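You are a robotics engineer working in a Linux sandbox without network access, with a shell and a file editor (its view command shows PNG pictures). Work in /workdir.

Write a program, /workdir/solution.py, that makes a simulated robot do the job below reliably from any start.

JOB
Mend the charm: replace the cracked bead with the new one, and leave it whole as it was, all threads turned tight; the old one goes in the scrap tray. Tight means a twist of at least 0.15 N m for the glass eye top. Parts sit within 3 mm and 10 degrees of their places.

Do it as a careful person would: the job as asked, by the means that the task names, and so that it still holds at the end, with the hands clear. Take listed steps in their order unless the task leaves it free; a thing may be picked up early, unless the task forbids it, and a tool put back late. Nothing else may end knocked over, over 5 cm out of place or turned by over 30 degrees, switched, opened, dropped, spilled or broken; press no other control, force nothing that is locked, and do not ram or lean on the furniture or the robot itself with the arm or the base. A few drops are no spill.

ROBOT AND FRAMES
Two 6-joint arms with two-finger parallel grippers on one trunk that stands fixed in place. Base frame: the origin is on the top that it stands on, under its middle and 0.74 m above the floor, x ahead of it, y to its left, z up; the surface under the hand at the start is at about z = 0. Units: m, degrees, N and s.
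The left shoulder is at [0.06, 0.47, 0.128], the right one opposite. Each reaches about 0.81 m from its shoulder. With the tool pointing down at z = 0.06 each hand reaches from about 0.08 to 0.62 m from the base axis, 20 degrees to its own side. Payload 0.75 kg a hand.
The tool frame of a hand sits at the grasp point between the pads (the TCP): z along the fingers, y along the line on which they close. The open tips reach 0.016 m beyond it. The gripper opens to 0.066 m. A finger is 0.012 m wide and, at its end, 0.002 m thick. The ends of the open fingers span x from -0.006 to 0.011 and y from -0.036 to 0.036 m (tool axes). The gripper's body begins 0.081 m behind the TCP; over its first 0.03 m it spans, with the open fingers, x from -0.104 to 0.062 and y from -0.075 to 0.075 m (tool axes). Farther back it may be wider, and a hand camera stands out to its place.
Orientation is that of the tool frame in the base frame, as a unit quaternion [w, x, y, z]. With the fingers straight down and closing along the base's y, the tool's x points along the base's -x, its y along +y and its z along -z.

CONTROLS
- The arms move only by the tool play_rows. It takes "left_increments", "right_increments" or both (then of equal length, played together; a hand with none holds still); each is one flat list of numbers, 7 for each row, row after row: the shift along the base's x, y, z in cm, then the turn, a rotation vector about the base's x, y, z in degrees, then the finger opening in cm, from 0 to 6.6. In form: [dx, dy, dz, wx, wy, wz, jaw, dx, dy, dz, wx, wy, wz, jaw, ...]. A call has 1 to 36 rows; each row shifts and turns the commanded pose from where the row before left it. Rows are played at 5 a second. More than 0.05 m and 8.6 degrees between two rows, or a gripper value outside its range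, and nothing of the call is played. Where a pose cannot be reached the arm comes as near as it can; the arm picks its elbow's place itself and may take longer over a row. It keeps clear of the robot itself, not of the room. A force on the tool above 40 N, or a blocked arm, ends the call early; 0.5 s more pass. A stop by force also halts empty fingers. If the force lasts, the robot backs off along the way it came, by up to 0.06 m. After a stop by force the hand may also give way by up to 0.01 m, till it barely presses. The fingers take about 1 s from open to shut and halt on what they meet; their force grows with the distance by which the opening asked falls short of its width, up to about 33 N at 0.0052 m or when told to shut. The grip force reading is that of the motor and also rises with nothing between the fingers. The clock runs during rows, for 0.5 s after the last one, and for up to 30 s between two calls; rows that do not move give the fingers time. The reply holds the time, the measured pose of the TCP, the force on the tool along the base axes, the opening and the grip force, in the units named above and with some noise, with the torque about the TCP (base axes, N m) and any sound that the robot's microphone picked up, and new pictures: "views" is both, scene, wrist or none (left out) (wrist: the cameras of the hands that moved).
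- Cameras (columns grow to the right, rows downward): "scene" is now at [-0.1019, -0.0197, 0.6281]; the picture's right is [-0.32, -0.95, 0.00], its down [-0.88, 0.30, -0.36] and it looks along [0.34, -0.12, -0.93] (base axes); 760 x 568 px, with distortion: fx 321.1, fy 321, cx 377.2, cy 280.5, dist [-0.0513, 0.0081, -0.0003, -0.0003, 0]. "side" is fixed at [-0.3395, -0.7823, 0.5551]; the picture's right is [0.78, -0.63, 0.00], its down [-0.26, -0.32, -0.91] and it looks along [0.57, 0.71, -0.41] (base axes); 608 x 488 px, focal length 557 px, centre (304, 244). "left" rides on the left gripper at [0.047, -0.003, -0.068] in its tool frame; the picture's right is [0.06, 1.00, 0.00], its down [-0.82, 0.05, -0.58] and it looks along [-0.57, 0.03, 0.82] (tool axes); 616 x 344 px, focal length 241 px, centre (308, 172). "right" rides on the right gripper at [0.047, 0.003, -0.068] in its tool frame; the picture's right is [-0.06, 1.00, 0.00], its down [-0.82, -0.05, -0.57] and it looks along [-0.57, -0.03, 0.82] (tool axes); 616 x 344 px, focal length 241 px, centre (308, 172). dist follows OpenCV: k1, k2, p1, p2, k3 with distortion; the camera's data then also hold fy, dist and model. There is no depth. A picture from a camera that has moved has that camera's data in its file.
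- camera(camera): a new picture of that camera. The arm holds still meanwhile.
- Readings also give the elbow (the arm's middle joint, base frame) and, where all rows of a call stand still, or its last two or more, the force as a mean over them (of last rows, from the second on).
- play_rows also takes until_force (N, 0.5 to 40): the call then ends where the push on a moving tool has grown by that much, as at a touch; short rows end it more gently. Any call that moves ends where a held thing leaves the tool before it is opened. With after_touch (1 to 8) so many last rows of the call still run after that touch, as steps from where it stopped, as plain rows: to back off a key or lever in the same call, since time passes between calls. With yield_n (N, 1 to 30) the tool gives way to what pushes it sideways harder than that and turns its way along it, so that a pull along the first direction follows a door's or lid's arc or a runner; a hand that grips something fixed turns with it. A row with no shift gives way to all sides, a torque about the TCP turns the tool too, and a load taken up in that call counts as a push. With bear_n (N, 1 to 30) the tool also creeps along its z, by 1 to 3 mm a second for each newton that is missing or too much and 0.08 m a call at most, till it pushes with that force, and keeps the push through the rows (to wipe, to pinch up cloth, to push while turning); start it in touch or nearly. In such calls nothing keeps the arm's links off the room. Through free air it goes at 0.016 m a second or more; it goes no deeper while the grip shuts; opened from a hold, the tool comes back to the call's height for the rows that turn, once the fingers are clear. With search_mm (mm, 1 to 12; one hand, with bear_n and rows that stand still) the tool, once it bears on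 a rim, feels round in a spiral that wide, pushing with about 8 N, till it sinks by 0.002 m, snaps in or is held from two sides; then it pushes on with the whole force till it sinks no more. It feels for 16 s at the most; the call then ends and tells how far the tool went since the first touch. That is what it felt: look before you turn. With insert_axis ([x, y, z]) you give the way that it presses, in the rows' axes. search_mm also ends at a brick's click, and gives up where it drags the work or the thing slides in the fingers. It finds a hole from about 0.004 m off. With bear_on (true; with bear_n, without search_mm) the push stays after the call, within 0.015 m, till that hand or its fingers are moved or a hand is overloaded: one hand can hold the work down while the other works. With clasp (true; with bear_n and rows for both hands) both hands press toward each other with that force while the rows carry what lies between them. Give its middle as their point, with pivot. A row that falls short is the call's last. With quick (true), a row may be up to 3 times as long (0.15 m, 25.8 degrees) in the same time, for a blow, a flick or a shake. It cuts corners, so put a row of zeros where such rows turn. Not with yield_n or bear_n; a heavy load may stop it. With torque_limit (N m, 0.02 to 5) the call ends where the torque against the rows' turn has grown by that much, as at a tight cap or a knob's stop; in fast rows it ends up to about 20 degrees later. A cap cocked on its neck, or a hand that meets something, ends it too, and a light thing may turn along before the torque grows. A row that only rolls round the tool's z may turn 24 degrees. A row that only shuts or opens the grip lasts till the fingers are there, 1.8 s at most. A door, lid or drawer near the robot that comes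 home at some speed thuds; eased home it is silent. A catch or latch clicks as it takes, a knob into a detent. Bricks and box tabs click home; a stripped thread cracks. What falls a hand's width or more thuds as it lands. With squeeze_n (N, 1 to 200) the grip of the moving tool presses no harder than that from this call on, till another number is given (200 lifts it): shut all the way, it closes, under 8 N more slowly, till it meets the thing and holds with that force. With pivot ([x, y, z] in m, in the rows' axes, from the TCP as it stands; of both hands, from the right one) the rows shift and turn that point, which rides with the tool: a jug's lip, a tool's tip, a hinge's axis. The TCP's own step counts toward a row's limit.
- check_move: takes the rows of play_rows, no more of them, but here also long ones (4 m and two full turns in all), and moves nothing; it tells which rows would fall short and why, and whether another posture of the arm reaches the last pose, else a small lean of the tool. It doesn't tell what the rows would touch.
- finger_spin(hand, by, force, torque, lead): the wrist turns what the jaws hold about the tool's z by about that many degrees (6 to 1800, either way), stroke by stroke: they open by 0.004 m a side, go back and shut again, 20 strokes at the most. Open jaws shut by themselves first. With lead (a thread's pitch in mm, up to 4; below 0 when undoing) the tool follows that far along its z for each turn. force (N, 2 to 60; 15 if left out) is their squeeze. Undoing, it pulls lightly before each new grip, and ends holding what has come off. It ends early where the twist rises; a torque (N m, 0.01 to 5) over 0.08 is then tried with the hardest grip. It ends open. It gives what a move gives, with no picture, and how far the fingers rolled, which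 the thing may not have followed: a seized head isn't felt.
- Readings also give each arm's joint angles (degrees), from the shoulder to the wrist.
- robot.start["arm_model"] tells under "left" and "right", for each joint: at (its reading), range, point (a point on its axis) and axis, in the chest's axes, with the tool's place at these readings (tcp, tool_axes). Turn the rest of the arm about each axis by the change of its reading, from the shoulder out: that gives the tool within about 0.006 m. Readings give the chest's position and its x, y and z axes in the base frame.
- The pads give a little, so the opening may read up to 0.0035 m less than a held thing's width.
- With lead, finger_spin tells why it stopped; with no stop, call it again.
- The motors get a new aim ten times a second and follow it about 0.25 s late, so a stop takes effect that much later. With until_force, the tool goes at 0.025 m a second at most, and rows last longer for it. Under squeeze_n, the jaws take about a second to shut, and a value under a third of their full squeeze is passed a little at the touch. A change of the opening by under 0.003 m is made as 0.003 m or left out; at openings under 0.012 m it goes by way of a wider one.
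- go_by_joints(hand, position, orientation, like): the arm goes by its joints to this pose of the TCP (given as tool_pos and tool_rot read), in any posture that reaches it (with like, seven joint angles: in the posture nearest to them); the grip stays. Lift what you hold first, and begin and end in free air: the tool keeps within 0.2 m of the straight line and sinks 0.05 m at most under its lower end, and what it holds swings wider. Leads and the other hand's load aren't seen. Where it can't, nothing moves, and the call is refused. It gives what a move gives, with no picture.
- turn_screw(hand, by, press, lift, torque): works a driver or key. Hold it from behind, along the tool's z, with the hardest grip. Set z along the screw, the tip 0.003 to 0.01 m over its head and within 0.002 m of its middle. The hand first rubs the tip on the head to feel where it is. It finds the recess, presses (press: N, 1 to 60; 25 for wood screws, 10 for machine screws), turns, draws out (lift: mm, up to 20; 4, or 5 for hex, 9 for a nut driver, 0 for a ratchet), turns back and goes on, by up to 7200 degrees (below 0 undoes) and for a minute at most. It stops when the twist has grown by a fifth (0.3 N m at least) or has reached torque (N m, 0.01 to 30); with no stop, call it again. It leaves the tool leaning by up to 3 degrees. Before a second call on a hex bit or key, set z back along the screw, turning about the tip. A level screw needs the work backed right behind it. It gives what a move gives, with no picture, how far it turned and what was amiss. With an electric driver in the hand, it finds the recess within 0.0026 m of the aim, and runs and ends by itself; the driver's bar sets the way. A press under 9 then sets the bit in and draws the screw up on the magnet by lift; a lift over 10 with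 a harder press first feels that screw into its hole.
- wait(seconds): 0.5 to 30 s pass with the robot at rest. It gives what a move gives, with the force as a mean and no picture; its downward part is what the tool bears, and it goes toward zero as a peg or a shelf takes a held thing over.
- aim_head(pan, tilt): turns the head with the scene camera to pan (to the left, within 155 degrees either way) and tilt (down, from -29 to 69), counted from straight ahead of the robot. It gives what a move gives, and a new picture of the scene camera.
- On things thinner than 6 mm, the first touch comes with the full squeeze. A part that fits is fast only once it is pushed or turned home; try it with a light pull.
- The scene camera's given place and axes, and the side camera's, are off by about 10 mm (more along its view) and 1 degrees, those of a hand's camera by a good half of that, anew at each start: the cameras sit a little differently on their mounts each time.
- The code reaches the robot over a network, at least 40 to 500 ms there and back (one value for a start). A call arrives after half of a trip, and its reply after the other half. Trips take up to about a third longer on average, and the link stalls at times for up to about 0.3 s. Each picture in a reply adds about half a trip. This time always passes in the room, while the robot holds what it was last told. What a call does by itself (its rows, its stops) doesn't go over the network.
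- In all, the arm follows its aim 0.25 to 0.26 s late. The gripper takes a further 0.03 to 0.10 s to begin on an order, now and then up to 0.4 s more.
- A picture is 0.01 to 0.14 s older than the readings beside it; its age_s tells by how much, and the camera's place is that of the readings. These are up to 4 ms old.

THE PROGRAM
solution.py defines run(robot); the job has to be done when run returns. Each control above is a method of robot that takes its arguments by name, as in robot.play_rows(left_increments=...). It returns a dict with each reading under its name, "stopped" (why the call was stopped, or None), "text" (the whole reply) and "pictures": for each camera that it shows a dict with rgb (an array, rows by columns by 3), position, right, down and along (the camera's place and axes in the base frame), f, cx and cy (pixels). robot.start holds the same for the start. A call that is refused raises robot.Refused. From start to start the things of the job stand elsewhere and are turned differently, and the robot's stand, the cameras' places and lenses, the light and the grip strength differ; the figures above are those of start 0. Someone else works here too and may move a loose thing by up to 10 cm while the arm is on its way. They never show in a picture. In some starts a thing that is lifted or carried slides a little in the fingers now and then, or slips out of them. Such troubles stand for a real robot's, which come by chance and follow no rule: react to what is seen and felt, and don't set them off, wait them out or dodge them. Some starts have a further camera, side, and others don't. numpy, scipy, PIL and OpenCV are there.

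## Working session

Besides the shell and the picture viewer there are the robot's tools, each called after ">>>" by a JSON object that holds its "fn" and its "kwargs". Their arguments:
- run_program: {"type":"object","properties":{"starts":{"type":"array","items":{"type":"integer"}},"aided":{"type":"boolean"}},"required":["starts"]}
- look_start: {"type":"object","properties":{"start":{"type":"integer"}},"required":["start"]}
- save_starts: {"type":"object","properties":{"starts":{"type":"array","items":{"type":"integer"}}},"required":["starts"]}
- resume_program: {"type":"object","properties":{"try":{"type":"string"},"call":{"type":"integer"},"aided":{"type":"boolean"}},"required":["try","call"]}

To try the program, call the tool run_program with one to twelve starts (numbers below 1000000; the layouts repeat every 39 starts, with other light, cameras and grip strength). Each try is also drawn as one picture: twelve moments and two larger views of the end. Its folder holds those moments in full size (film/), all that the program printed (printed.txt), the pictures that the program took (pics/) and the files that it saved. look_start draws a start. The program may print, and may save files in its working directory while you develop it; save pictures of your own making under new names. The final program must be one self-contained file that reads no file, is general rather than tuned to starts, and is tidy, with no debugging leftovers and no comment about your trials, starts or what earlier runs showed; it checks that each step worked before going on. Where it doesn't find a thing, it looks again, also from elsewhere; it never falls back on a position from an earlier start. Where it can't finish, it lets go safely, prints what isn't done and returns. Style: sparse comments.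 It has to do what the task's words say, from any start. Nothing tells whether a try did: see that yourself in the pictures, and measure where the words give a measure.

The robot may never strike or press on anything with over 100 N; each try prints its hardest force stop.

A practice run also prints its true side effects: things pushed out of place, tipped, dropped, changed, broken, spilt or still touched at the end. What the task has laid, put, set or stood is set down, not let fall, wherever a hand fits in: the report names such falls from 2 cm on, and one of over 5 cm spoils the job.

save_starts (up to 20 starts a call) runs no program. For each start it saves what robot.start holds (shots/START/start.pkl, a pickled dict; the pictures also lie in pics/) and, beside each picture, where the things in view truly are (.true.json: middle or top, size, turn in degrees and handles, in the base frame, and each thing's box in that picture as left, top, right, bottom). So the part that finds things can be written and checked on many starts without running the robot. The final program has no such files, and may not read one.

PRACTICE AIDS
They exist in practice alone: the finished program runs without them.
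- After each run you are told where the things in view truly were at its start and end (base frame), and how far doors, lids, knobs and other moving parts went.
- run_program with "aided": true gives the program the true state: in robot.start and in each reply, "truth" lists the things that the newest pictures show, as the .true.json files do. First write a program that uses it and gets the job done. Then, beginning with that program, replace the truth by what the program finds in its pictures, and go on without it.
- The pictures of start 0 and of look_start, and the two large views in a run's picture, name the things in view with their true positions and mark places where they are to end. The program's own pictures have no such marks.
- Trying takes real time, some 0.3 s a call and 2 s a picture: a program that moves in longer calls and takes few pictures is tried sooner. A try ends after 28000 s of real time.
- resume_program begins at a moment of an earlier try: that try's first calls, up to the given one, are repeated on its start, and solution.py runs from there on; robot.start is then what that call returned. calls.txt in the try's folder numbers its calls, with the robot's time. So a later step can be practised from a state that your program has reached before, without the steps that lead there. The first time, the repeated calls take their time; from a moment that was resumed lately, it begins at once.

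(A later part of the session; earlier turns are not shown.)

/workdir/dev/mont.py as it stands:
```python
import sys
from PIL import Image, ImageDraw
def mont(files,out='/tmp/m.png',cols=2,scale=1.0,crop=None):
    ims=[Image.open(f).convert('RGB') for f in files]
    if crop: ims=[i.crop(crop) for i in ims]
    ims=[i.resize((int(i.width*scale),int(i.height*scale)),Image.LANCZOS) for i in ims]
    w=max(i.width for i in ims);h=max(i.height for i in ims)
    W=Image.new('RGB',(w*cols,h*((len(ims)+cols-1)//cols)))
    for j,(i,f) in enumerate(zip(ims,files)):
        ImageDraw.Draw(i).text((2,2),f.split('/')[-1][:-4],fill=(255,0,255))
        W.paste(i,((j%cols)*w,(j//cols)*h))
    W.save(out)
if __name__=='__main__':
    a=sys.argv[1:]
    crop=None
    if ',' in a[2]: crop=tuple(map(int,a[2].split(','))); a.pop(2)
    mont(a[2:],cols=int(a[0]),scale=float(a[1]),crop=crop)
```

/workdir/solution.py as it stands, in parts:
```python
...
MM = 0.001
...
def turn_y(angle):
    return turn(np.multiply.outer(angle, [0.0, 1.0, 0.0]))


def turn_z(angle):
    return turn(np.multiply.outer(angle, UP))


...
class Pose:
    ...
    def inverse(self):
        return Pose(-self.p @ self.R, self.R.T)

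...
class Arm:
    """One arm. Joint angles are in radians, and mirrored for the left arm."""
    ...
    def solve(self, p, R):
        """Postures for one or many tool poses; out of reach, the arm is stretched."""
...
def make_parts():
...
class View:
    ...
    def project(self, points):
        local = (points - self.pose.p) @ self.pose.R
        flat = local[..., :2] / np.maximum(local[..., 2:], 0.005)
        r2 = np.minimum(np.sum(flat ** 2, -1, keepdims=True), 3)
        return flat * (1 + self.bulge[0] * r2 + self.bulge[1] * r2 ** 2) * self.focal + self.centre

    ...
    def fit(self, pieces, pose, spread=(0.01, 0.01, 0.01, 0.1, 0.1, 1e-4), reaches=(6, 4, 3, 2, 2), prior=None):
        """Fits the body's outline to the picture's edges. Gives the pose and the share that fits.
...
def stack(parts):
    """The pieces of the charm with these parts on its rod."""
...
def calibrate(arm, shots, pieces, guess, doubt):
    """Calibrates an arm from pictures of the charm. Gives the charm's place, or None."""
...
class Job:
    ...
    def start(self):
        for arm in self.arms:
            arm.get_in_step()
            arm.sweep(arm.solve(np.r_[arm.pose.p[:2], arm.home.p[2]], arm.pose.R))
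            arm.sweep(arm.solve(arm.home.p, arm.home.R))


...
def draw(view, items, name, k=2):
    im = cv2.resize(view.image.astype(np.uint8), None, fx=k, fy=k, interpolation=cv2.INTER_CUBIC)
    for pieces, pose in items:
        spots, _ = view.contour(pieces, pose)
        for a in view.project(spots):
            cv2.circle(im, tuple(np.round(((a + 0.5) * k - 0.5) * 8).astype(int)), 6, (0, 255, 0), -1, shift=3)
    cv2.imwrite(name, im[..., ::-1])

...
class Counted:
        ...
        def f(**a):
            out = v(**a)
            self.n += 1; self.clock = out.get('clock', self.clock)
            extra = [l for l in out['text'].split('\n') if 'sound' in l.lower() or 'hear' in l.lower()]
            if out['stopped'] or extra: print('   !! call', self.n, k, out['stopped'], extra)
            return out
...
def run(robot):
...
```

>>> {"fn": "run_program", "kwargs": {"starts": [0,5,38], "aided": true}}

```text
start 0: the program ran to its end; ended at 232 s after 155 calls; force stops 0; side effects: none; picture: runs/013_start0/film.png
truly, at the start (base frame, m): charm foot middle [0.137, 0.022, 0.074], turned -89.0 degrees; amethyst bead middle [0.137, 0.022, 0.044], turned -89.0 degrees; brass spacer middle [0.137, 0.022, 0.065], turned -89.0 degrees; new bead middle [0.026, -0.31, 0.027], turned 138.0 degrees; white spacer middle [0.137, 0.022, 0.106], turned -89.0 degrees; carnelian bead middle [0.137, 0.022, 0.125], turned -89.0 degrees; glass eye top middle [0.137, 0.022, 0.167], turned -89.0 degrees; cracked bead middle [0.137, 0.022, 0.085], turned -89.0 degrees; scrap tray top [0.156, 0.185, 0.004], turned -75.0 degrees; sealed bead pot middle [0.45, -0.54, 0.039], turned -90.0 degrees; sealed bead pot middle [0.47, -0.45, 0.039], turned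 -90.0 degrees; scrap tray middle [0.156, 0.185, 0.013], turned -75.0 degrees; sealed bead pot middle [0.46, 0.45, 0.039], turned -90.0 degrees; leaflet middle [0.344, -0.014, 0.133], turned -90.0 degrees
truly, at the end (base frame, m): charm foot middle [0.136, 0.025, 0.074], turned -88.0 degrees; amethyst bead middle [0.136, 0.025, 0.044], turned -88.0 degrees; brass spacer middle [0.136, 0.025, 0.065], turned -88.0 degrees; new bead middle [0.026, -0.31, 0.027], turned 138.0 degrees; white spacer middle [0.136, 0.025, 0.106], turned -87.0 degrees; carnelian bead middle [0.136, 0.025, 0.125], turned -87.0 degrees; glass eye top middle [0.253, 0.079, 0.031], turned 121.0 degrees; cracked bead middle [0.136, 0.025, 0.086], turned -88.0 degrees; scrap tray top [0.156, 0.185, 0.004], turned -75.0 degrees; leaflet middle [0.345, -0.014, 0.133], turned -90.0 degrees; scrap tray middle [0.156, 0.185, 0.013], turned -75.0 degrees; bead peg board middle [0.067, -0.22, 0.011], turned -86.0 degrees; sealed bead pot middle [0.45, -0.54, 0.039], turned -90.0 degrees; sealed bead pot middle [0.47, -0.45, 0.039], turned -90.0 degrees
.5] tilt 0.0 yaw -74 | foot z 0.5 tilt 0.0 yaw -89
  charm 0 [125.5  17.2   1.7] [0. 0.] 0.95
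  top 0.14 106.16 0.89
  turned True -97.30 [ 0.2 -2.4 16.3] [54.  6. -2.] TRUE rel [  0.    1.  168.5] tilt 0.0 yaw 106 | foot z 0.5 tilt 0.0 yaw -89
  charm 0 [125.6  17.6   1.9] [ 0.  -0.1] 0.93
  top 0.25 105.44 0.86
  turned True -97.42 [ 0.9 -2.3 15.9] [-51. -14.  -6.] TRUE rel [  0.    0.  169.5] tilt 0.0 yaw -74 | foot z 0.5 tilt 0.0 yaw -89
  charm 0 [125.1  17.9   1.6] [0.2 0. ] 0.93
  top 0.87 105.64 0.87
  turned True -97.37 [ 0.9 -2.  17.6] [41.  6. -1.] TRUE rel [  0.    1.  169.5] tilt 0.0 yaw 106 | foot z 0.5 tilt 0.0 yaw -89
  charm 0 [125.4  18.2   1.8] [ 0. -0.] 0.93
  top 1.25 106.04 0.92
  turned True -97.31 [ 0.3 -0.4 15.5] [-42. -23.  -5.] TRUE rel [  0.    0.  170.5] tilt 0.0 yaw -74 | foot z 0.5 tilt 0.0 yaw -89
  charm 0 [125.8  18.4   1.8] [ 0.  -0.1] 0.91
  top 1.47 105.72 0.91
  turned True -97.19 [-0.2 -1.1 16.2] [-42.  -5.  -3.] TRUE rel [  0.    0.  170.5] tilt 0.0 yaw 106 | foot z 0.5 tilt 0.0 yaw -89
  charm 0 [125.2  18.9   1.6] [ 0.1 -0.1] 0.94
  top 2.05 106.11 0.87
  turned True -97.40 [ 0.3  0.9 17.3] [ 3. -4. -2.] TRUE rel [  0.    0.  170.5] tilt 0.0 yaw -74 | foot z 0.5 tilt 0.0 yaw -89
  charm 0 [125.5  18.4   1.8] [0.  0.1] 0.91
  top 2.57 106.23 0.91
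  turned True -97.20 [ 0.4 -0.6 14.5] [-39.  -4.  -5.] TRUE rel [  0.    0.  171.5] tilt 0.0 yaw 106 | foot z 0.5 tilt 0.0 yaw -89
  charm 0 [125.7  18.4   1.6] [-0.  0.] 0.93
  top 2.82 105.65 0.91
  turned True -97.36 [ 0.8 -0.8 15.8] [-34.   5.  -4.] TRUE rel [  0.    0.  171.5] tilt 0.0 yaw -74 | foot z 0.5 tilt 0.0 yaw -88
  charm 0 [125.6  19.3   1.7] [0.1 0. ] 0.92
  top 3.42 105.92 0.88
  turned True -97.03 [ 0.9  0.7 16.5] [37. 10. -9.] TRUE rel [  1.    1.  171.5] tilt 1.0 yaw 106 | foot z 0.5 tilt 0.0 yaw -88
  held glass eye top [-0.2  0.   8.8] [-0.3  0.6] 0.94 42.50
lift 1.76 [np.float64(0.8941176470588236), np.float64(0.8994082840236687)] [-0.7  3.1 -2.1] TRUE rel [  0.    0.  187.5] tilt 1.0 yaw 107 | foot z 0.5 tilt 0.0 yaw -88
== call 154 clock 230.9 [('new ', 'table'), ('glas', 'hand')]
no pickle Can't pickle <class '<run_path>.Job'>: import of module '<run_path>' failed
park glass eye top left [0.  0.1 0. ] 0.18
   !! call 155 play_rows stopped in row 1 (left hand): the held thing left the tool; the commanded pose is now the measured one ['heard: thud']
TROUBLE the arm was stopped on its way at call 155
END checked False troubles 1 clock 231.6 calls 155

start 5: the program ran to its end; ended at 618 s after 357 calls; force stops 0; side effects: none; picture: runs/013_start5/film.png
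truly, at the start (base frame, m): charm foot middle [0.154, -0.002, 0.074], turned -90.0 degrees; amethyst bead middle [0.154, -0.002, 0.044], turned -90.0 degrees; brass spacer middle [0.154, -0.002, 0.065], turned -90.0 degrees; new bead middle [0.19, -0.098, 0.015], turned 134.0 degrees; white spacer middle [0.154, -0.002, 0.106], turned -90.0 degrees; carnelian bead middle [0.154, -0.002, 0.125], turned -90.0 degrees; glass eye top middle [0.154, -0.002, 0.167], turned -90.0 degrees; cracked bead middle [0.154, -0.002, 0.085], turned -90.0 degrees; scrap tray top [0.132, 0.188, 0.004], turned -63.0 degrees; scrap tray middle [0.132, 0.188, 0.013], turned -63.0 degrees; sealed bead pot middle [0.5, -0.54, 0.039], turned -90.0 degrees; sealed bead pot middle [0.52, -0.45, 0.039], turned -90.0 degrees; leaflet middle [0.431, -0.108, 0.133], turned -78.0 degrees; sealed bead pot middle [0.51, 0.45, 0.039], turned -90.0 degrees
truly, at the end (base frame, m): charm foot middle [0.152, -0.006, 0.074], turned -87.0 degrees; amethyst bead middle [0.152, -0.006, 0.044], turned -87.0 degrees; brass spacer middle [0.152, -0.006, 0.065], turned -87.0 degrees; new bead middle [0.152, -0.006, 0.086], turned -77.0 degrees; white spacer middle [0.152, -0.006, 0.106], turned -85.0 degrees; carnelian bead middle [0.278, -0.147, 0.013], turned -105.0 degrees; glass eye top middle [0.19, -0.177, 0.03], turned -19.0 degrees; cracked bead middle [0.128, 0.188, 0.019], turned 170.0 degrees; scrap tray top [0.133, 0.189, 0.004], turned -62.0 degrees; leaflet middle [0.431, -0.108, 0.133], turned -78.0 degrees; bead peg board middle [0.048, -0.171, 0.011], turned -79.0 degrees; scrap tray middle [0.133, 0.189, 0.013], turned -62.0 degrees; sealed bead pot middle [0.51, 0.45, 0.039], turned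 -90.0 degrees; sealed bead pot middle [0.52, -0.45, 0.039], turned -90.0 degrees
] [-1.4  0.5] 0.88 22.20
  charm 0 [160.   -8.5   2.4] [-0.   0.1] 0.93
  miss [-1.4 -1.3  0.5] TRUE rel [  2.   -1.  161.5] tilt 1.0 yaw -85 | foot z 0.5 tilt 0.0 yaw -87
  held white spacer [ 2.4 -0.3 16.4] [-2.1  0.9] 0.88 22.20
  charm 0 [159.7  -8.5   2.3] [0. 0.] 0.92
  miss [-0.2 -1.2  0.6] TRUE rel [  0.   -1.  161.5] tilt 1.0 yaw -85 | foot z 0.5 tilt 0.0 yaw -87
  held white spacer [ 2.9  0.  15.2] [-2.1  0.3] 0.83 22.20
  charm 0 [160.3  -8.6   2.1] [-0.  0.] 0.92
  miss [ 0.4  1.  -1.7] TRUE rel [  0.   -3.  162.5] tilt 2.0 yaw -85 | foot z 0.5 tilt 0.0 yaw -87
  held white spacer [ 2.8 -0.  15.2] [-3.  -0.1] 0.82 22.20
  charm 0 [160.1  -8.4   2.1] [ 0. -0.] 0.93
  miss [-1.1 -0.8  0.3] TRUE rel [  1.   -1.  160.5] tilt 2.0 yaw -85 | foot z 0.5 tilt 0.0 yaw -87
  held white spacer [ 2.9 -0.  15.1] [-3.7 -0.6] 0.82 22.20
  charm 0 [160.   -8.5   2.2] [0. 0.] 0.90
  miss [-0.7 -0.1 -0.1] TRUE rel [  1.   -2.  160.5] tilt 2.0 yaw -85 | foot z 0.5 tilt 0.0 yaw -87
   lower [160.2  -6.2 170. ] [0.6 1.9 1.3]
   lower [158.8  -6.  169.6] [-0.8 -1.9 -0.3]
   lower [158.4  -8.3 167.5] [0.3 1.6 3.4]
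   lower [158.5  -7.2 167.1] [-0.2 -0.1  1.8]
   lower [158.8  -6.2 166.4] [0.4 1.2 2.3]
   lower [159.6  -5.4 164.6] [0.8 1.2 1.8]
   lower [159.6  -7.8 125.4] [0.1 0.5 0.8]
   lower [159.8  -6.6 124.6] [0.  1.  1.8]
   lower [159.7  -5.7 123.6] [0.4 3.5 2.1]
   lower [159.9  -5.7 123.2] [1.6 2.9 2.3]
   lower [159.8  -6.3 121.6] [0.6 2.6 1.4]
   lower [159.7  -5.8 121. ] [-0.6  1.9  3.2]
set down white spacer False [-0.3  1.2 -2.5] [ 0.8  1.6 10.7]
  charm 0 [159.7  -9.7   2. ] [-0.   0.2] 0.88
on rod {'foot': 0.7594252824783325, 'teal': 0.7872340679168701, 'violet': 0.653094470500946, 'white': 0.8245179653167725} TRUE rel [  0.    0.  105.5] tilt 0.0 yaw -85 | foot z 0.5 tilt 0.0 yaw -87
== call 345 clock 598.8 [('crac', 'tray'), ('carn', 'table'), ('glas', 'table')]
no pickle Can't pickle <class '<run_path>.Job'>: import of module '<run_path>' failed
  see carnelian bead 0 [ 285.9 -150.4    9. ] 0.63 1.00 0.86
grasp carnelian bead right 0.05 0.63
  see carnelian bead 0 [ 285.7 -149.8    9.3] 0.50 0.94 0.90
  see carnelian bead 0 [ 284.8 -150.8   12.9] 1.92 0.89 0.88
grip carnelian bead 22.40 [2.2 3.1 0.5]
   !! call 356 play_rows stopped in row 8 (right hand): the held thing left the tool; the commanded pose is now the measured one []
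TROUBLE the carnelian bead has slipped out of the fingers at call 357
END checked False troubles 1 clock 617.8 calls 357

start 38: the program ran to its end; ended at 733 s after 534 calls; force stops 0; side effects: none; picture: runs/013_start38/film.png
truly, at the start (base frame, m): charm foot middle [0.153, 0.013, 0.074], turned -91.0 degrees; amethyst bead middle [0.153, 0.013, 0.044], turned -91.0 degrees; brass spacer middle [0.153, 0.013, 0.065], turned -91.0 degrees; new bead middle [0.138, -0.098, 0.015], turned -121.0 degrees; white spacer middle [0.153, 0.013, 0.106], turned -91.0 degrees; carnelian bead middle [0.153, 0.013, 0.125], turned -91.0 degrees; glass eye top middle [0.153, 0.013, 0.167], turned -91.0 degrees; cracked bead middle [0.153, 0.013, 0.085], turned -91.0 degrees; scrap tray top [0.169, 0.181, 0.004], turned -88.0 degrees; leaflet middle [0.384, -0.073, 0.133], turned -96.0 degrees; scrap tray middle [0.169, 0.181, 0.013], turned -88.0 degrees; bead peg board middle [0.1, -0.251, 0.011], turned -92.0 degrees; sealed bead pot middle [0.51, 0.45, 0.039], turned -90.0 degrees
truly, at the end (base frame, m): charm foot middle [0.153, 0.031, 0.074], turned -82.0 degrees; amethyst bead middle [0.153, 0.031, 0.044], turned -81.0 degrees; brass spacer middle [0.153, 0.031, 0.065], turned -81.0 degrees; new bead middle [0.154, 0.031, 0.085], turned -131.0 degrees; white spacer middle [0.153, 0.031, 0.106], turned -77.0 degrees; carnelian bead middle [0.153, 0.031, 0.125], turned -81.0 degrees; glass eye top middle [0.153, 0.031, 0.167], turned -20.0 degrees; cracked bead middle [0.168, 0.179, 0.019], turned -68.0 degrees; scrap tray top [0.169, 0.181, 0.004], turned -88.0 degrees; sealed bead pot middle [0.5, -0.54, 0.039], turned -90.0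 degrees; sealed bead pot middle [0.51, 0.45, 0.039], turned -90.0 degrees; sealed bead pot middle [0.52, -0.45, 0.039], turned -90.0 degrees; bead peg board middle [0.1, -0.251, 0.011], turned -92.0 degrees; scrap tray middle [0.169, 0.181, 0.013], turned -88.0 degrees
z 0.5 tilt 0.0 yaw -78
  charm 0 [148.2  27.2   3.4] [-0.1  0.2] 0.92
  top 2.68 92.63 0.97
  turned True 98.16 [ 0.9 -0.9 11. ] [ 7. -7.  1.] TRUE rel [  0.    1.  170.5] tilt 0.0 yaw -86 | foot z 0.5 tilt 0.0 yaw -79
  charm 0 [147.8  26.9   3.4] [-0.1  0.3] 0.93
  top 2.05 93.02 0.97
  turned True 98.00 [ 0.8 -0.3 10.8] [36. 13.  4.] TRUE rel [  0.    0.  170.5] tilt 0.0 yaw 94 | foot z 0.5 tilt 0.0 yaw -81
  charm 0 [149.2  26.2   3.4] [0.  0.2] 0.93
  top 1.79 93.02 0.97
  turned True 97.89 [ 0.5  0.3 11.4] [33. 13.  2.] TRUE rel [  0.    0.  169.5] tilt 0.0 yaw -86 | foot z 0.5 tilt 0.0 yaw -83
  charm 0 [150.4  24.6   3.4] [-0.   0.2] 0.93
  top 1.23 93.20 0.97
  turned True 98.00 [ 0.2 -3.5 19.7] [26.  5.  5.] TRUE rel [  0.    0.  169.5] tilt 0.0 yaw 94 | foot z 0.5 tilt 0.0 yaw -83
  charm 0 [150.2  25.1   3.3] [-0.1  0.2] 0.92
  top 0.82 93.21 0.95
  turned True 98.06 [-1.   0.6 17.2] [-23.  -2.   2.] TRUE rel [  0.    0.  169.5] tilt 0.0 yaw -86 | foot z 0.5 tilt 0.0 yaw -83
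  charm 0 [150.1  25.3   3.5] [-0.   0.2] 0.94
  top 0.52 93.20 0.98
  turned True 98.45 [-0.3  2.9 18.3] [-22. -10.   1.] TRUE rel [  0.    0.  168.5] tilt 0.0 yaw 93 | foot z 0.5 tilt 0.0 yaw -83
  charm 0 [150.3  25.4   3.5] [-0.1  0.1] 0.93
  top -0.06 92.67 0.95
  turned True 98.25 [ 0.  -6.2 20. ] [21.  1.  5.] TRUE rel [  0.    0.  168.5] tilt 0.0 yaw -86 | foot z 0.5 tilt 0.0 yaw -83
  charm 0 [149.8  27.    3.4] [-0.   0.1] 0.94
  top -0.46 93.54 0.97
  turned True 98.03 [ 1.4 -2.5 18.2] [40. -7.  0.] TRUE rel [  0.    1.  167.5] tilt 0.0 yaw 94 | foot z 0.5 tilt 0.0 yaw -83
  charm 0 [148.6  28.5   3.4] [-0.1  0.1] 0.94
  top -0.82 93.55 0.96
  turned True 98.49 [-0.1 -0.2 18.9] [2. 0. 1.] TRUE rel [  0.    0.  167.5] tilt 0.0 yaw -86 | foot z 0.5 tilt 0.0 yaw -83
  charm 0 [148.2  28.5   3.6] [0.  0.2] 0.93
  top -1.11 93.12 0.98
  turned True 98.39 [ 1.4 -1.7 18.4] [27.  2.  4.] TRUE rel [  0.    0.  167.5] tilt 0.0 yaw 94 | foot z 0.5 tilt 0.0 yaw -84
  charm 0 [148.7  28.1   3.6] [-0.   0.1] 0.95
  top -1.63 92.95 0.97
   !! call 529 play_rows stopped in row 16 (left hand): the torque grew by the amount asked; the commanded pose is now the measured one []
  turned False 32.11 [ 0.4 -0.2  0. ] [-14. -27.  -8.] TRUE rel [  0.    0.  166.5] tilt 0.0 yaw -20 | foot z 0.5 tilt 0.0 yaw -82
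== call 532 clock 726.7 [('crac', 'tray')]
no pickle Can't pickle <class '<run_path>.Job'>: import of module '<run_path>' failed
END checked True troubles 0 clock 732.7 calls 534
```

```bash
cd /workdir/runs && grep -v '^no pickle' 013_start38/printed.txt | cut -c1-190 | grep -v '^  charm 0\|^  top\|turned True' | head -230
```

```text
== call 6 clock 6.8 [('new ', 'table')]
leaflet [ 0.4 -0.1 -0. ] 1.45
board [ 0.1 -0.3  0. ] 1.00
tray [0.2 0.2 0. ] 93.83 1.00
charm [ 0.2 -0.   0. ] 0.88
== call 9 clock 13.2 [('new ', 'table')]
joints [-0.6  0.4 -0.5  2.2  2.3  0.1] [148.5  14.5   0. ] 1.15
joints [-0.6  0.5 -0.8  2.2  2.4  0.3] [148.6  15.2   0. ] 1.46
leaflet [ 0.4 -0.1 -0. ] 1.42
board [ 0.1 -0.2  0. ] 1.00
tray [0.2 0.2 0. ] 92.97 1.00
charm [0.1 0.  0. ] 0.87
== call 22 clock 41.9 [('new ', 'table')]
joints [-0.7  0.6 -1.5  1.   1.1  0.8] [149.5  10.8   0. ] 3.76
joints [-0.7  0.5 -1.5  1.   1.1  0.7] [149.5  10.7   0. ] 3.80
== call 32 clock 62.5 [('new ', 'table')]
  held glass eye top [0.3 0.  8.2] [ 0.3 -0.4] 0.99 42.70
lift 1.47 [np.float64(0.8839779005524862), np.float64(0.8901098901098901)] [ 0.2  2.1 -2.8] TRUE rel [ -2.    3.  183.5] tilt 2.0 yaw 110 | foot z 0.5 tilt 0.0 yaw -78
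== call 154 clock 226.0 [('new ', 'table'), ('glas', 'hand')]
park glass eye top left [0.  0.1 0. ] 0.05
  held glass eye top [ 0.3 -0.1  8.1] [ 0.6 -0.6] 1.00 42.70
   lower [ 45.  120.5  46.4] [-0.5  1.9 -0.8]
set down glass eye top False [-0.4 -0.   1.4] [0.4 3.1 7.1]
  see glass eye top 0 [ 44.2 120.   36.2] 3.15 0.78 0.45
== call 165 clock 242.2 [('new ', 'table'), ('glas', 'table')]
grasp carnelian bead left 0.00 0.00
grip carnelian bead 22.70 [ 0.   3.7 -0.9]
  held carnelian bead [ 1.5  0.  12.8] [ 2.2 -0.3] 0.79 22.70
== call 177 clock 258.8 [('new ', 'table'), ('carn', 'hand'), ('glas', 'table')]
park carnelian bead left [0.  0.2 0. ] 0.12
  held carnelian bead [ 1.3 -0.  13.1] [ 3.2 -0.4] 0.91 22.70
   lower [ 46.  208.1  28.7] [ 0.2 -1.2  1.1]
   lower [ 45.9 208.7  26.4] [0.1 0.  0.2]
   lower [ 46.1 208.   27.5] [ 0.7 -3.1 -1.5]
set down carnelian bead False [1.2 0.5 0.4] [-0.2  1.2  8.9]
  see carnelian bead 0 [ 45.7 212.4  12.6] 0.45 0.82 0.64
== call 190 clock 274.7 [('new ', 'table'), ('carn', 'table'), ('glas', 'table')]
grasp white spacer left 0.00 0.00
grip white spacer 22.70 [0.9 1.2 1.3]
  held white spacer [ 1.   0.4 15.2] [-1.6 -0.2] 0.68 22.70
== call 199 clock 290.0 [('new ', 'table'), ('whit', 'hand'), ('carn', 'table'), ('glas', 'table')]
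park white spacer left [-0.   0.2  0. ] 0.18
  held white spacer [ 0.4 -0.1 16.3] [-2.  -0.2] 0.61 22.70
   lower [-28.7 163.4  26. ] [-0.5 -3.2 -1.3]
   lower [-30.  163.6  22.2] [-0.3 -0.3  0.8]
   lower [-30.2 164.   21.3] [-0.4 -3.  -0.8]
   lower [-30.2 164.   21.3] [-1.2 -3.4 -0.9]
set down white spacer False [ 0.8 -0.3 -2.5] [-0.5  0.5 10.7]
  see white spacer 0 [-29.7 165.6   6. ] 0.31 0.90 0.93
== call 213 clock 307.6 [('new ', 'table'), ('whit', 'table'), ('carn', 'table'), ('glas', 'table')]
grasp cracked bead left 0.00 0.00
grip cracked bead 30.40 [0.3 1.4 1.4]
  held cracked bead [ 4.1 -0.1  7. ] [-0.6 -0.3] 0.77 30.40
== call 224 clock 327.3 [('crac', 'hand'), ('new ', 'table'), ('whit', 'table'), ('carn', 'table'), ('glas', 'table')]
tray [0.2 0.2 0. ] 84.45 0.54
   lower [168.9 171.   28.2] [0.9 0.4 1. ]
set down cracked bead False [-1.3 -0.7  2.4] [-0.5  1.5  9.9]
== call 233 clock 342.2 [('crac', 'tray'), ('new ', 'table'), ('whit', 'table'), ('carn', 'table'), ('glas', 'table')]
find new bead [array([ 0.1, -0.1,  0. ])]
  see new bead 0 [136.3 -89.6  14.4] 0.00 0.39 0.61
  see new bead 25 [133.7 -98.8  13. ] 0.00 0.91 0.93
  see new bead 0 [134.  -99.2  13.4] 0.00 0.98 0.95
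bore 0 0 (array([-0., -0.,  1.]), np.float64(2.577416440580334))
grasp new bead left 0.02 0.00
  see new bead 0 [133.7 -98.8  13.1] 0.00 0.94 0.97
  see new bead 0 [134.  -99.3  14.8] 0.00 0.98 0.97
grip new bead 29.70 [-0.9  6.4  0. ]
  held new bead [0.7 0.1 7.9] [-0.3 -2.6] 1.00 29.70
== call 250 clock 369.4 [('crac', 'tray'), ('new ', 'hand'), ('whit', 'table'), ('carn', 'table'), ('glas', 'table')]
  held new bead [0.9 0.  7.6] [-0.5 -2.6] 0.91 29.70
  held new bead [ 1.  -0.   7.5] [-0.5 -2.5] 0.81 29.70
  miss [ 0.8 -2.   3.6] TRUE rel [ -1.    4.  163.5] tilt 0.0 yaw -129 | foot z 0.5 tilt 0.0 yaw -78
  held new bead [ 1.1 -0.   7.5] [-0.5 -2.7] 0.84 29.70
  miss [ 1.6 -3.1 -1.1] TRUE rel [ -1.    5.  167.5] tilt 0.0 yaw -129 | foot z 0.5 tilt 0.0 yaw -78
  held new bead [ 0.9 -0.   7.6] [-0.4 -2.6] 0.88 29.70
  miss [ 1.6  0.5 -0.7] TRUE rel [ -2.    1.  167.5] tilt 1.0 yaw -129 | foot z 0.5 tilt 0.0 yaw -78
  held new bead [ 0.9 -0.   7.6] [-0.4 -2.8] 0.82 29.70
  miss [ 0.6 -0.1 -0.6] TRUE rel [  0.    2.  167.5] tilt 0.0 yaw -129 | foot z 0.5 tilt 0.0 yaw -78
  held new bead [ 0.9 -0.   7.6] [-0.3 -2.6] 0.86 29.70
  miss [-0.4  0.4 -0.6] TRUE rel [  0.    1.  167.5] tilt 0.0 yaw -129 | foot z 0.5 tilt 0.0 yaw -78
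   lower [150.3  22.6 173.3] [ 0.7 -0.5  0.6]
   lower [150.3  22.4 171.6] [-0.3 -0.4  1.3]
   lower [150.5  22.6 170.5] [0.5 0.6 0. ]
   lower [151.1  22.6 169.8] [ 0.2 -1.3  0.7]
   lower [151.   22.2 168.4] [-0.1 -1.2  0.7]
   lower [151.   22.1 167.3] [0.6 0.2 1.4]
   lower [149.8  23.9  98.9] [-0.1  2.  -0.3]
   lower [150.   23.7  97.7] [-1.7  2.1  0.1]
   lower [150.7  23.4  95. ] [-0.2 -1.1  0.8]
   lower [150.6  23.7  94.5] [ 0.5 -0.5  1.5]
set down new bead False [ 0.1 -0.1 -1.2] [ 1.2 -0.2  6.7]
on rod {'foot': 0.8612074255943298, 'teal': 0.9175202250480652, 'violet': 0.7370689511299133} TRUE rel [ 1.   1.  85.5] tilt 0.0 yaw -128 | foot z 0.5 tilt 0.0 yaw -79
== call 281 clock 402.5 [('crac', 'tray'), ('whit', 'table'), ('carn', 'table'), ('glas', 'table')]
  see white spacer 0 [-30.1 166.4   5.1] 0.38 0.89 0.95
grasp white spacer left 0.12 0.38
  see white spacer 0 [-29.9 165.7   5.9] 0.67 0.84 0.93
  see white spacer 0 [-29.7 165.    5.8] 0.49 0.83 0.89
grip white spacer 22.70 [0.7 1.9 1.9]
  held white spacer [ 2.8  0.1 12.9] [-0.2 -0.2] 0.73 22.70
== call 293 clock 420.2 [('crac', 'tray'), ('whit', 'hand'), ('carn', 'table'), ('glas', 'table')]
  held white spacer [ 2.4 -0.  14.4] [-1.2 -0.3] 0.63 22.70
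  held white spacer [ 2.4 -0.  14.4] [-1.2 -0.3] 0.54 22.70
  miss [0.7 1.3 0.3] TRUE rel [  0.    2.  161.5] tilt 1.0 yaw -78 | foot z 0.5 tilt 0.0 yaw -79
  held white spacer [ 2.3 -0.  14.5] [-1.8 -0.3] 0.61 22.70
  miss [ 0.6 -1.   0.7] TRUE rel [  0.    4.  160.5] tilt 1.0 yaw -78 | foot z 0.5 tilt 0.0 yaw -79
  held white spacer [ 2.3 -0.  14.5] [-1.8 -0.3] 0.51 22.70
  miss [-1. -0.  0.] TRUE rel [  2.    3.  161.5] tilt 1.0 yaw -78 | foot z 0.5 tilt 0.0 yaw -79
  held white spacer [ 2.4  0.1 14.2] [-2.4 -0.3] 0.63 22.70
  miss [-0.  -0.8 -0.2] TRUE rel [  1.    4.  161.5] tilt 2.0 yaw -78 | foot z 0.5 tilt 0.0 yaw -79
  held white spacer [ 2.5  0.2 14.1] [-3.  -0.4] 0.61 22.70
  miss [-1.4  0.4  0.7] TRUE rel [  2.    3.  160.5] tilt 2.0 yaw -78 | foot z 0.5 tilt 0.0 yaw -79
   lower [149.3  24.5 170.8] [ 1.5 -5.   0.8]
   lower [148.5  26.9 167. ] [-0.1 -1.6  1.8]
   lower [148.9  27.  166.8] [-0.6  1.3 -0.6]
   lower [149.7  25.2 166.9] [-0.2  1.1  0.1]
   lower [149.6  24.7 165.7] [ 0.5 -1.7  1.6]
blocked [-0.2 -0.9 -4.9] [ 1.7 -4.5  8.2]
  held white spacer [ 2.5  0.2 14.1] [-3.  -0.4] 0.54 22.70
  miss [ 0.4 -0.6  0.9] TRUE rel [  0.    5.  160.5] tilt 3.0 yaw -78 | foot z 0.5 tilt 0.0 yaw -79
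  held white spacer [ 2.5  0.2 14.1] [-3.  -0.4] 0.53 22.70
  miss [-0.5 -0.6 -1.4] TRUE rel [  1.    5.  162.5] tilt 3.0 yaw -78 | foot z 0.5 tilt 0.0 yaw -79
  held white spacer [ 2.5  0.2 14.1] [-3.  -0.4] 0.55 22.70
  miss [ 0.5  1.9 -0.9] TRUE rel [ -1.    2.  161.5] tilt 4.0 yaw -78 | foot z 0.5 tilt 0.0 yaw -79
  held white spacer [ 2.5  0.  14. ] [-3.7 -0.4] 0.66 22.70
  miss [-0.  -1.4 -0.8] TRUE rel [  1.    6.  161.5] tilt 3.0 yaw -78 | foot z 0.5 tilt 0.0 yaw -79
  held white spacer [ 2.4  0.  14.2] [-4.4 -0.6] 0.63 22.70
  miss [-1.3  2.2 -2.6] TRUE rel [  1.    2.  163.5] tilt 4.0 yaw -78 | foot z 0.5 tilt 0.0 yaw -79
   lower [150.7  26.6 174.9] [ 0.3 -3.1  1.1]
   lower [149.4  26.4 171.8] [-0.4  1.2  1. ]
   lower [149.3  25.9 170.6] [ 0.2 -0.7  0.8]
   lower [149.4  25.8 169. ] [ 0.5 -0.6  0.6]
   lower [149.4  25.9 167.6] [ 0.4 -0.4  1.5]
   lower [149.4  25.2 165.5] [-0.8 -1.3  2.5]
   lower [149.4  25.2 162.7] [-0.4 -2.5  2.4]
   lower [148.8  28.6 125.4] [-0.3 -0.7  0.5]
   lower [148.7  27.8 123. ] [-0.1  0.   0.6]
   lower [148.5  27.5 122.6] [ 1.7 -5.9 -0.6]
   lower [149.7  27.1 122.7] [-0.9 -1.5  0. ]
   lower [149.4  26.9 121.7] [ 0.4 -2.5  2.7]
set down white spacer False [ 0.4  0.2 -2.3] [ 0.7 -1.5  3.6]
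on rod {'foot': 0.8769299387931824, 'teal': 0.8225057721138, 'violet': 0.7661691308021545, 'white': 0.8960139155387878} TRUE rel [  0.    0.  105.5] tilt 0.0 yaw -73 | foot z 0.5 tilt 0.0 ya
== call 344 clock 468.9 [('crac', 'tray'), ('carn', 'table'), ('glas', 'table')]
  see carnelian bead 0 [ 45.3 211.9  10.5] 0.72 0.91 0.56
grasp carnelian bead left 0.06 0.72
  see carnelian bead 0 [ 45.7 211.9  12.1] 1.13 0.94 0.65
  see carnelian bead 0 [ 46.  211.6  13.7] 0.70 0.86 0.79
grip carnelian bead 22.70 [-0.7  2.3  0.3]
  held carnelian bead [ 2.4  0.1 11.4] [ 2.7 -0.1] 0.93 22.70
== call 356 clock 484.6 [('crac', 'tray'), ('carn', 'hand'), ('glas', 'table')]
  held carnelian bead [ 2.9  0.  10.7] [ 3.3 -0.3] 0.82 22.70
  held carnelian bead [ 3.   0.  10.4] [ 3.9 -0.2] 0.82 22.70
  miss [ 0.9  2.  -2.5] TRUE rel [ -1.   -2.  168.5] tilt 3.0 yaw -77 | foot z 0.5 tilt 0.0 yaw -78
  held carnelian bead [ 3.   0.  10.4] [ 3.5 -0.1] 0.72 22.70
  miss [ 0.6 -0.8  2.7] TRUE rel [  0.    2.  163.5] tilt 4.0 yaw -77 | foot z 0.5 tilt 0.0 yaw -78
  held carnelian bead [ 3.  -0.  10.4] [4. 0.] 0.82 22.70
  miss [-2.1  1.4  2.6] TRUE rel [  2.   -1.  163.5] tilt 3.0 yaw -77 | foot z 0.5 tilt 0.0 yaw -78
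  held carnelian bead [ 3.1 -0.  10.2] [3.9 0. ] 0.76 22.70
  miss [-1.3 -1.2 -2. ] TRUE rel [  2.    2.  167.5] tilt 4.0 yaw -77 | foot z 0.5 tilt 0.0 yaw -78
  held carnelian bead [ 3.1 -0.  10.2] [ 4.1 -0.1] 0.86 22.70
  miss [-1.3  1.4 -0.2] TRUE rel [  1.   -1.  166.5] tilt 3.0 yaw -77 | foot z 0.5 tilt 0.0 yaw -78
   lower [149.2  24.8 173.6] [-0.8 -1.1  0.5]
   lower [149.4  24.2 172.4] [ 0.5 -3.3  0.4]
   lower [149.5  24.1 171.9] [ 0.5 -4.4  0.9]
   lower [149.6  24.1 170.4] [-0.2 -3.4  0.8]
   lower [149.5  23.8 169.5] [ 0.4 -4.9  1.1]
   lower [149.3  24.1 165.1] [ 1.2 -4.9  1. ]
   lower [149.2  25.7 139.8] [ 0.9 -2.7  1. ]
   lower [149.2  25.9 139.6] [ 1.6 -1.   0.7]
   lower [149.5  25.  138.5] [ 0.1 -1.2  1.3]
   lower [149.6  24.5 137.5] [ 0.8 -1.4  2. ]
   lower [149.6  24.4 136.5] [ 2.4 -5.3  2.8]
   lower [149.6  24.4 136.5] [ 1.4 -5.6  2.9]
   lower [149.5  24.6 136.5] [ 1.6 -5.5  3.7]
set down carnelian bead False [ 0.3 -1.3 -1.2] [-0.7 -0.6  7.9]
on rod {'foot': 0.8882080912590027, 'orange': 0.6307938098907471, 'teal': 0.7551928758621216, 'violet': 0.6907514333724976, 'white': 0.624360203742981} TRUE rel [  0.    1.  124.5] tilt 0.0 
== call 390 clock 517.9 [('crac', 'tray'), ('glas', 'table')]
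  see glass eye top 0 [ 44.  121.2  35.2] 2.73 0.75 0.45
grasp glass eye top left 0.22 2.73
  see glass eye top 0 [ 44.4 119.8  36.4] 3.54 0.78 0.47
  see glass eye top 0 [ 44.5 119.9  38.1] 0.42 0.88 0.54
grip glass eye top 42.30 [-0.9  2.8  0.5]
  held glass eye top [ 1.7 -0.   6.3] [-0.4 -0.2] 0.99 42.30
== call 403 clock 535.0 [('crac', 'tray'), ('glas', 'hand')]
  held glass eye top [ 1.6 -0.   6.5] [-0.5 -0.2] 0.95 42.30
  held glass eye top [ 1.5 -0.   6.7] [-0.9 -0.3] 0.98 42.30
  miss [1.8 1.1 1.4] TRUE rel [ -2.    0.  180.5] tilt 1.0 yaw 10 | foot z 0.5 tilt 0.0 yaw -78
  held glass eye top [ 1.5 -0.   6.7] [-0.9 -0.3] 0.99 42.30
  miss [0.8 1.  0.2] TRUE rel [ -1.    0.  181.5] tilt 1.0 yaw 10 | foot z 0.5 tilt 0.0 yaw -78
  held glass eye top [ 1.5 -0.   6.7] [-0.9 -0.3] 0.98 42.30
  miss [ 0.9 -0.4  0. ] TRUE rel [ -1.    2.  181.5] tilt 1.0 yaw 10 | foot z 0.5 tilt 0.0 yaw -78
  held glass eye top [ 1.5 -0.   6.7] [-1.  -0.3] 0.98 42.30
  miss [ 0.6 -0.7  0.7] TRUE rel [  0.    2.  181.5] tilt 0.0 yaw 10 | foot z 0.5 tilt 0.0 yaw -78
  held glass eye top [ 1.5 -0.   6.7] [-0.8 -0.4] 0.97 42.30
  miss [-1.   0.5  1.3] TRUE rel [  1.    1.  180.5] tilt 1.0 yaw 10 | foot z 0.5 tilt 0.0 yaw -78
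   lower [148.6  27.5 193.1] [ 0.  -0.5  1. ]
   lower [149.8  27.7 190.6] [-0.9  0.1  1.2]
blocked [ 0.2 -1.5 -5.3] [-0.2 -3.8  8.7]
== call 423 clock 555.1 [('crac', 'tray')]
   !! call 529 play_rows stopped in row 16 (left hand): the torque grew by the amount asked; the commanded pose is now the measured one []
  turned False 32.11 [ 0.4 -0.2  0. ] [-14. -27.  -8.] TRUE rel [  0.    0.  166.5] tilt 0.0 yaw -20 | foot z 0.5 tilt 0.0 yaw -82
== call 532 clock 726.7 [('crac', 'tray')]
END checked True troubles 0 clock 732.7 calls 534
```

View /workdir/runs/013_start0/film.png

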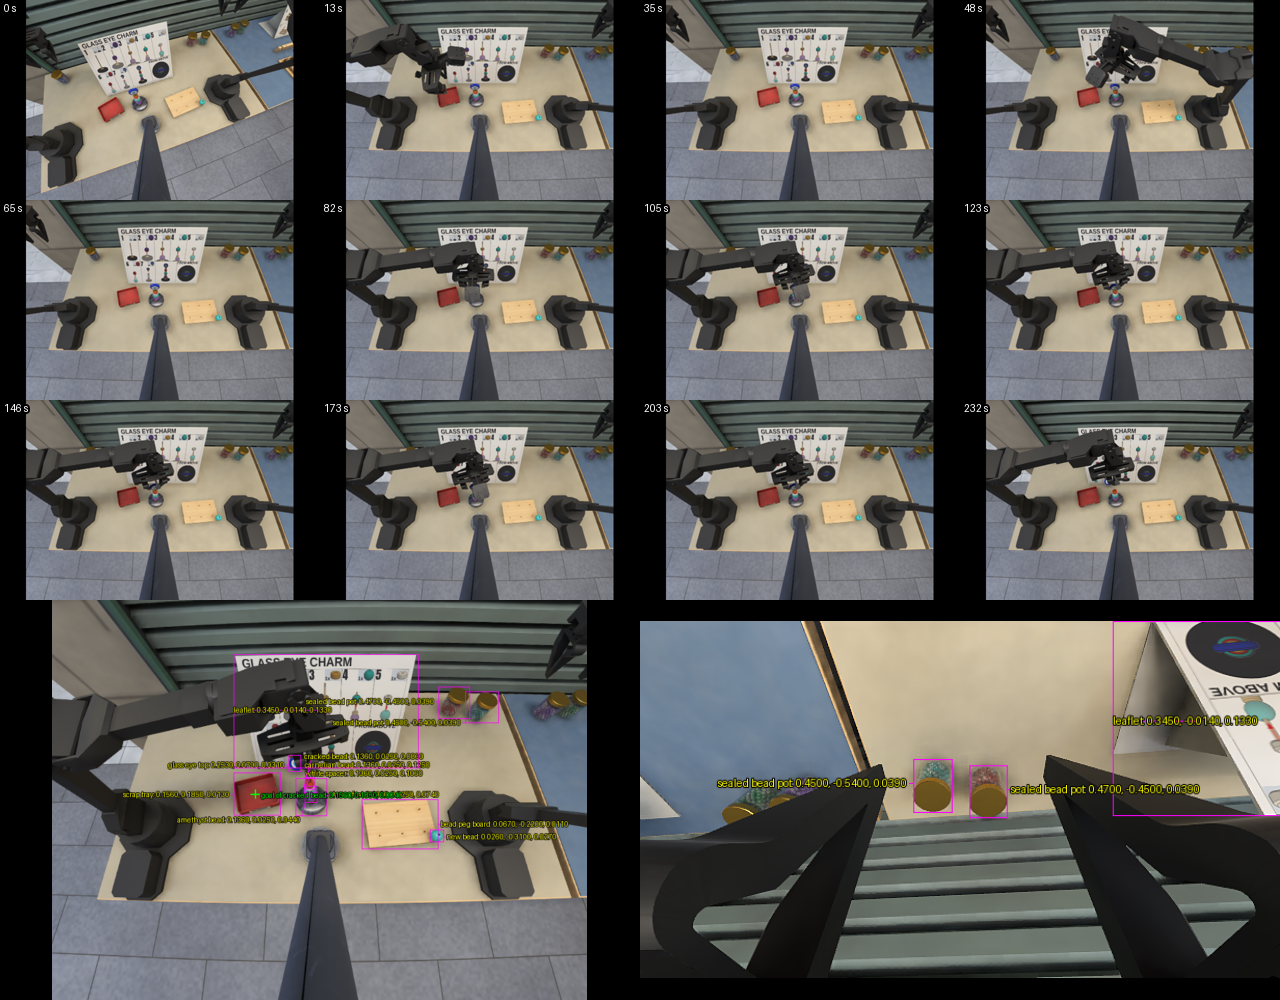

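```bash
cd /workdir/runs/013_start38 && ls pics | grep -c png; grep -n "" calls.txt | sed -n '290,300p' | cut -d: -f2; ls pics | grep png | tr '\n' ' '; cat pics/$(ls pics | grep json | sed -n 60p) | head -c 700
```

```text
111
290 415.9 s play_rows
291 417.1 s play_rows
292 419.4 s play_rows
293 420.2 s play_rows
294 422.6 s play_rows
295 423.8 s play_rows
296 424.6 s play_rows
297 425.7 s play_rows
298 426.5 s play_rows
299 427.4 s play_rows
300 428.2 s play_rows
000_left.png 000_right.png 000_scene.png 000_side.png 011_scene.png 014_right.png 016_right.png 019_right.png 022_right.png 024_right.png 028_scene.png 030_left.png 033_left.png 036_left.png 039_left.png 041_left.png 045_left.png 046_left.png 049_left.png 051_left.png 061_left.png 072_left.png 083_left.png 094_left.png 103_left.png 113_left.png 123_left.png 134_left.png 144_left.png 154_left.png 164_left.png 174_left.png 183_left.png 188_left.png 196_left.png 201_left.png 203_left.png 210_left.png 213_left.png 224_left.png 228_left.png 230_left.png 234_left.png 237_left.png 249_left.png 253_left.png 255_left.png 261_left.png 264_left.png 273_scene.png 277_left.png 279_left.png 281_left.png 283_left.png 289_left.png 292_left.png 294_left.png 296_left.png 298_left.png 300_left.png 302_left.png 321_left.png 326_left.png 328_left.png 330_left.png 334_left.png 337_left.png 339_left.png 341_left.png 344_left.png 346_left.png 348_left.png 358_left.png 360_left.png 362_left.png 364_left.png 366_left.png 387_left.png 390_left.png 392_left.png 395_left.png 400_left.png 403_left.png 405_left.png 407_left.png 409_left.png 411_left.png 413_left.png 435_left.png 439_left.png 441_left.png 443_left.png 449_left.png 452_left.png 454_left.png 456_left.png 458_left.png 460_left.png 462_left.png 473_left.png 482_left.png 491_left.png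 501_left.png 510_left.png 519_left.png 528_left.png 537_left.png 547_left.png 556_left.png 566_left.png 575_left.png {"position": [0.1439, 0.0746, 0.2414], "right": [0.9636, 0.2602, -0.0621], "down": [0.2477, -0.7801, 0.5746], "along": [0.1011, -0.569, -0.816], "f": 240.8, "cx": 308.0, "cy": 172.0, "age_s": 0.113}
```

```bash
cd /workdir/runs/013_start38/pics && python3 /workdir/dev/mont.py 3 2 200,60,420,280 228_left.png 302_left.png 348_left.png 366_left.png 413_left.png 462_left.png
```

```text
(no output)
```

View /tmp/m.png

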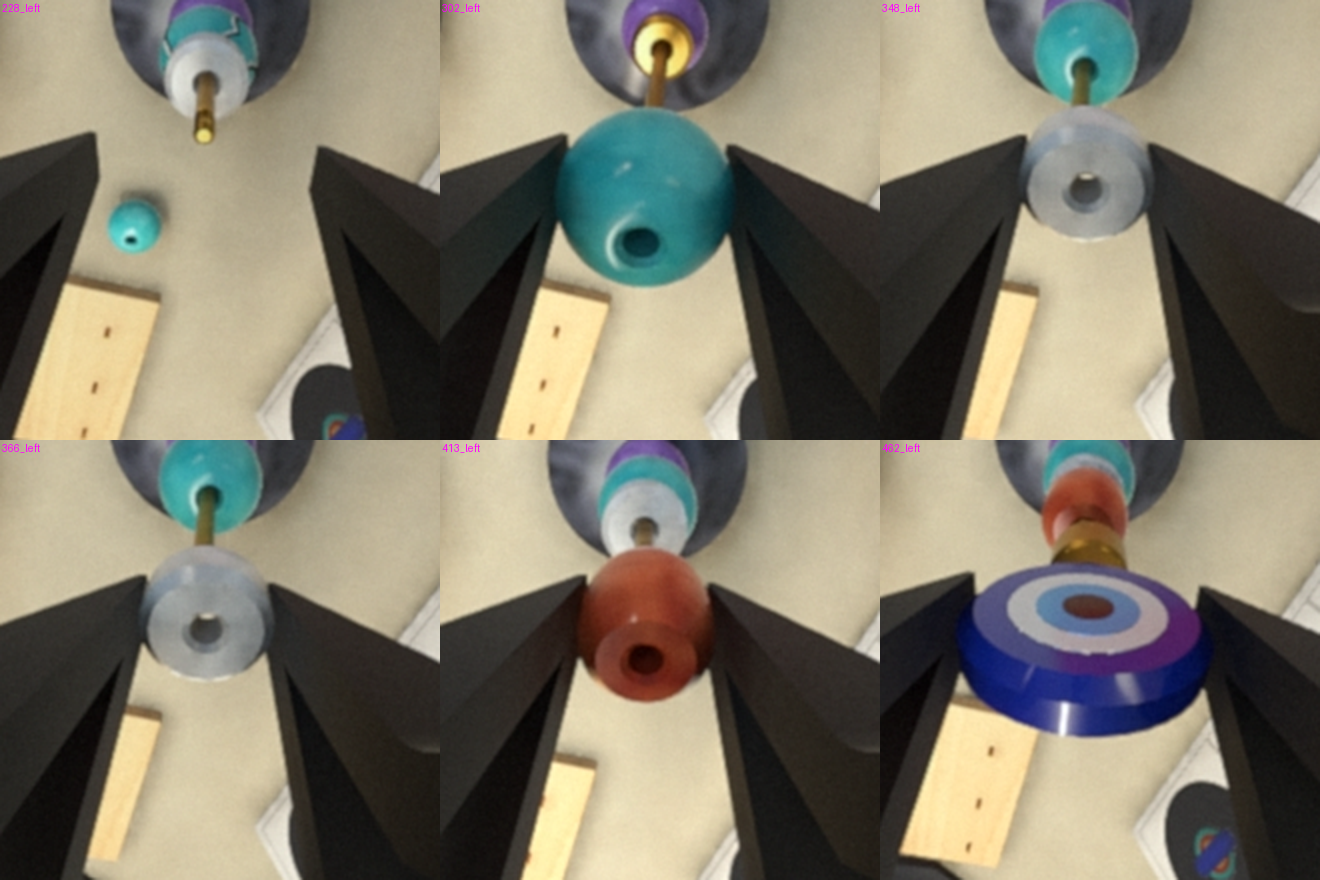

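```bash
cd /workdir && cat > dev/off.py <<'E'
import sys,glob,json,pickle,os; sys.path.insert(0,'/workdir')
import solution as S
from solution import *
from PIL import Image
class Fake: pass
def load(f):
    j=json.load(open(f[:-4]+'.json')); j['rgb']=np.array(Image.open(f).convert('RGB')); return j
def setup(run,side):
    n=int(run.split('start')[1]); r=Fake(); r.start=pickle.load(open(f'/workdir/shots/{n}/start.pkl','rb'))
    arm=Arm(r,side); nominal=arm.camera
    def read(p):
        cam=Pose(p['position'],Rotation.from_matrix(np.array([p['right'],p['down'],p['along']]).T).as_matrix()); t=cam@nominal.inverse()
        return arm.solve(t.p,t.R)
    files=sorted(glob.glob(f'{run}/pics/*_{side}.png'))[1:]
    T=[x for x in json.load(open(f'/workdir/shots/{n}/pics/000_scene.true.json'))['things'] if x['name']=='charm foot'][0]
    c,nw,sp,ca,top=make_parts()
    shots=[(p,read(p),0.0659) for p in map(load,files[:5])]
    keep=S.note; S.note=lambda *a:None
    place=calibrate(arm,shots,stack([c,sp,ca,top]),np.array(T['centre'])*[1,1,0],0.004); S.note=keep
    def view(k,opening):
        p=load(f'{run}/pics/{k:03d}_{side}.png'); return arm.view(p,read(p)+arm.offset,opening)
    return arm,place,view,files
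E
cat > dev/t_shape.py <<'E'
from off import *
arm,place,view,files=setup('/workdir/runs/013_start38','left')
c,nw,sp,ca,top=make_parts()
items=[(sp,234,.0227),(sp,237,.0227),(sp,334,.0227),(sp,337,.0227),(ca,210,.0227),(ca,213,.0227),(ca,400,.0227),(nw,289,.0297),(nw,292,.0297),(top,188,.0427),(top,449,.0423)]
ims=[]
for part,k,op in items:
    v=view(k,op); guess=Pose(v.tool(part.grip))
    if part.flat: guess=Pose(guess.p,v.tool.R@turn_z(np.pi/2)@turn_y(np.pi))
    pose,share=v.fit(part.pieces,guess,(.004,.004,.004,1e-4,1e-4,1e-4))
    print(part.name,k,v.tool.inverse()(pose.p)/MM,round(share,2))
    draw(v,[(part.pieces,pose)],'/tmp/a.png',4); im=cv2.imread('/tmp/a.png'); x,y=(v.project(pose.p)*4).astype(int); ims.append(im[y-240:y+240,x-240:x+240] if not part.flat else cv2.resize(im[y-320:y+320,x-320:x+320],(480,480)))
ims=[ims[i] for i in (0,2,4,6,7,9)]
cv2.imwrite('/tmp/m.png',np.vstack([np.hstack(ims[:3]),np.hstack(ims[3:])]))
E
cd dev && python3 t_shape.py
```

```text
white spacer 234 [ 0.7  0.3 15.9] 0.66
white spacer 237 [ 1.2 -0.  14.1] 0.57
white spacer 334 [ 2.7  0.1 13.2] 0.74
white spacer 337 [ 2.1 -0.  14.9] 0.59
carnelian bead 210 [ 1.1  0.  13.7] 0.82
carnelian bead 213 [ 0.7  0.  14.2] 0.88
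carnelian bead 400 [ 1.4  0.1 13.2] 0.88
new bead 289 [0.6 0.1 8.2] 1.0
new bead 292 [0.8 0.  7.9] 0.91
glass eye top 188 [-0.1  0.   8.8] 0.98
glass eye top 449 [2.  0.1 6.1] 0.91
```

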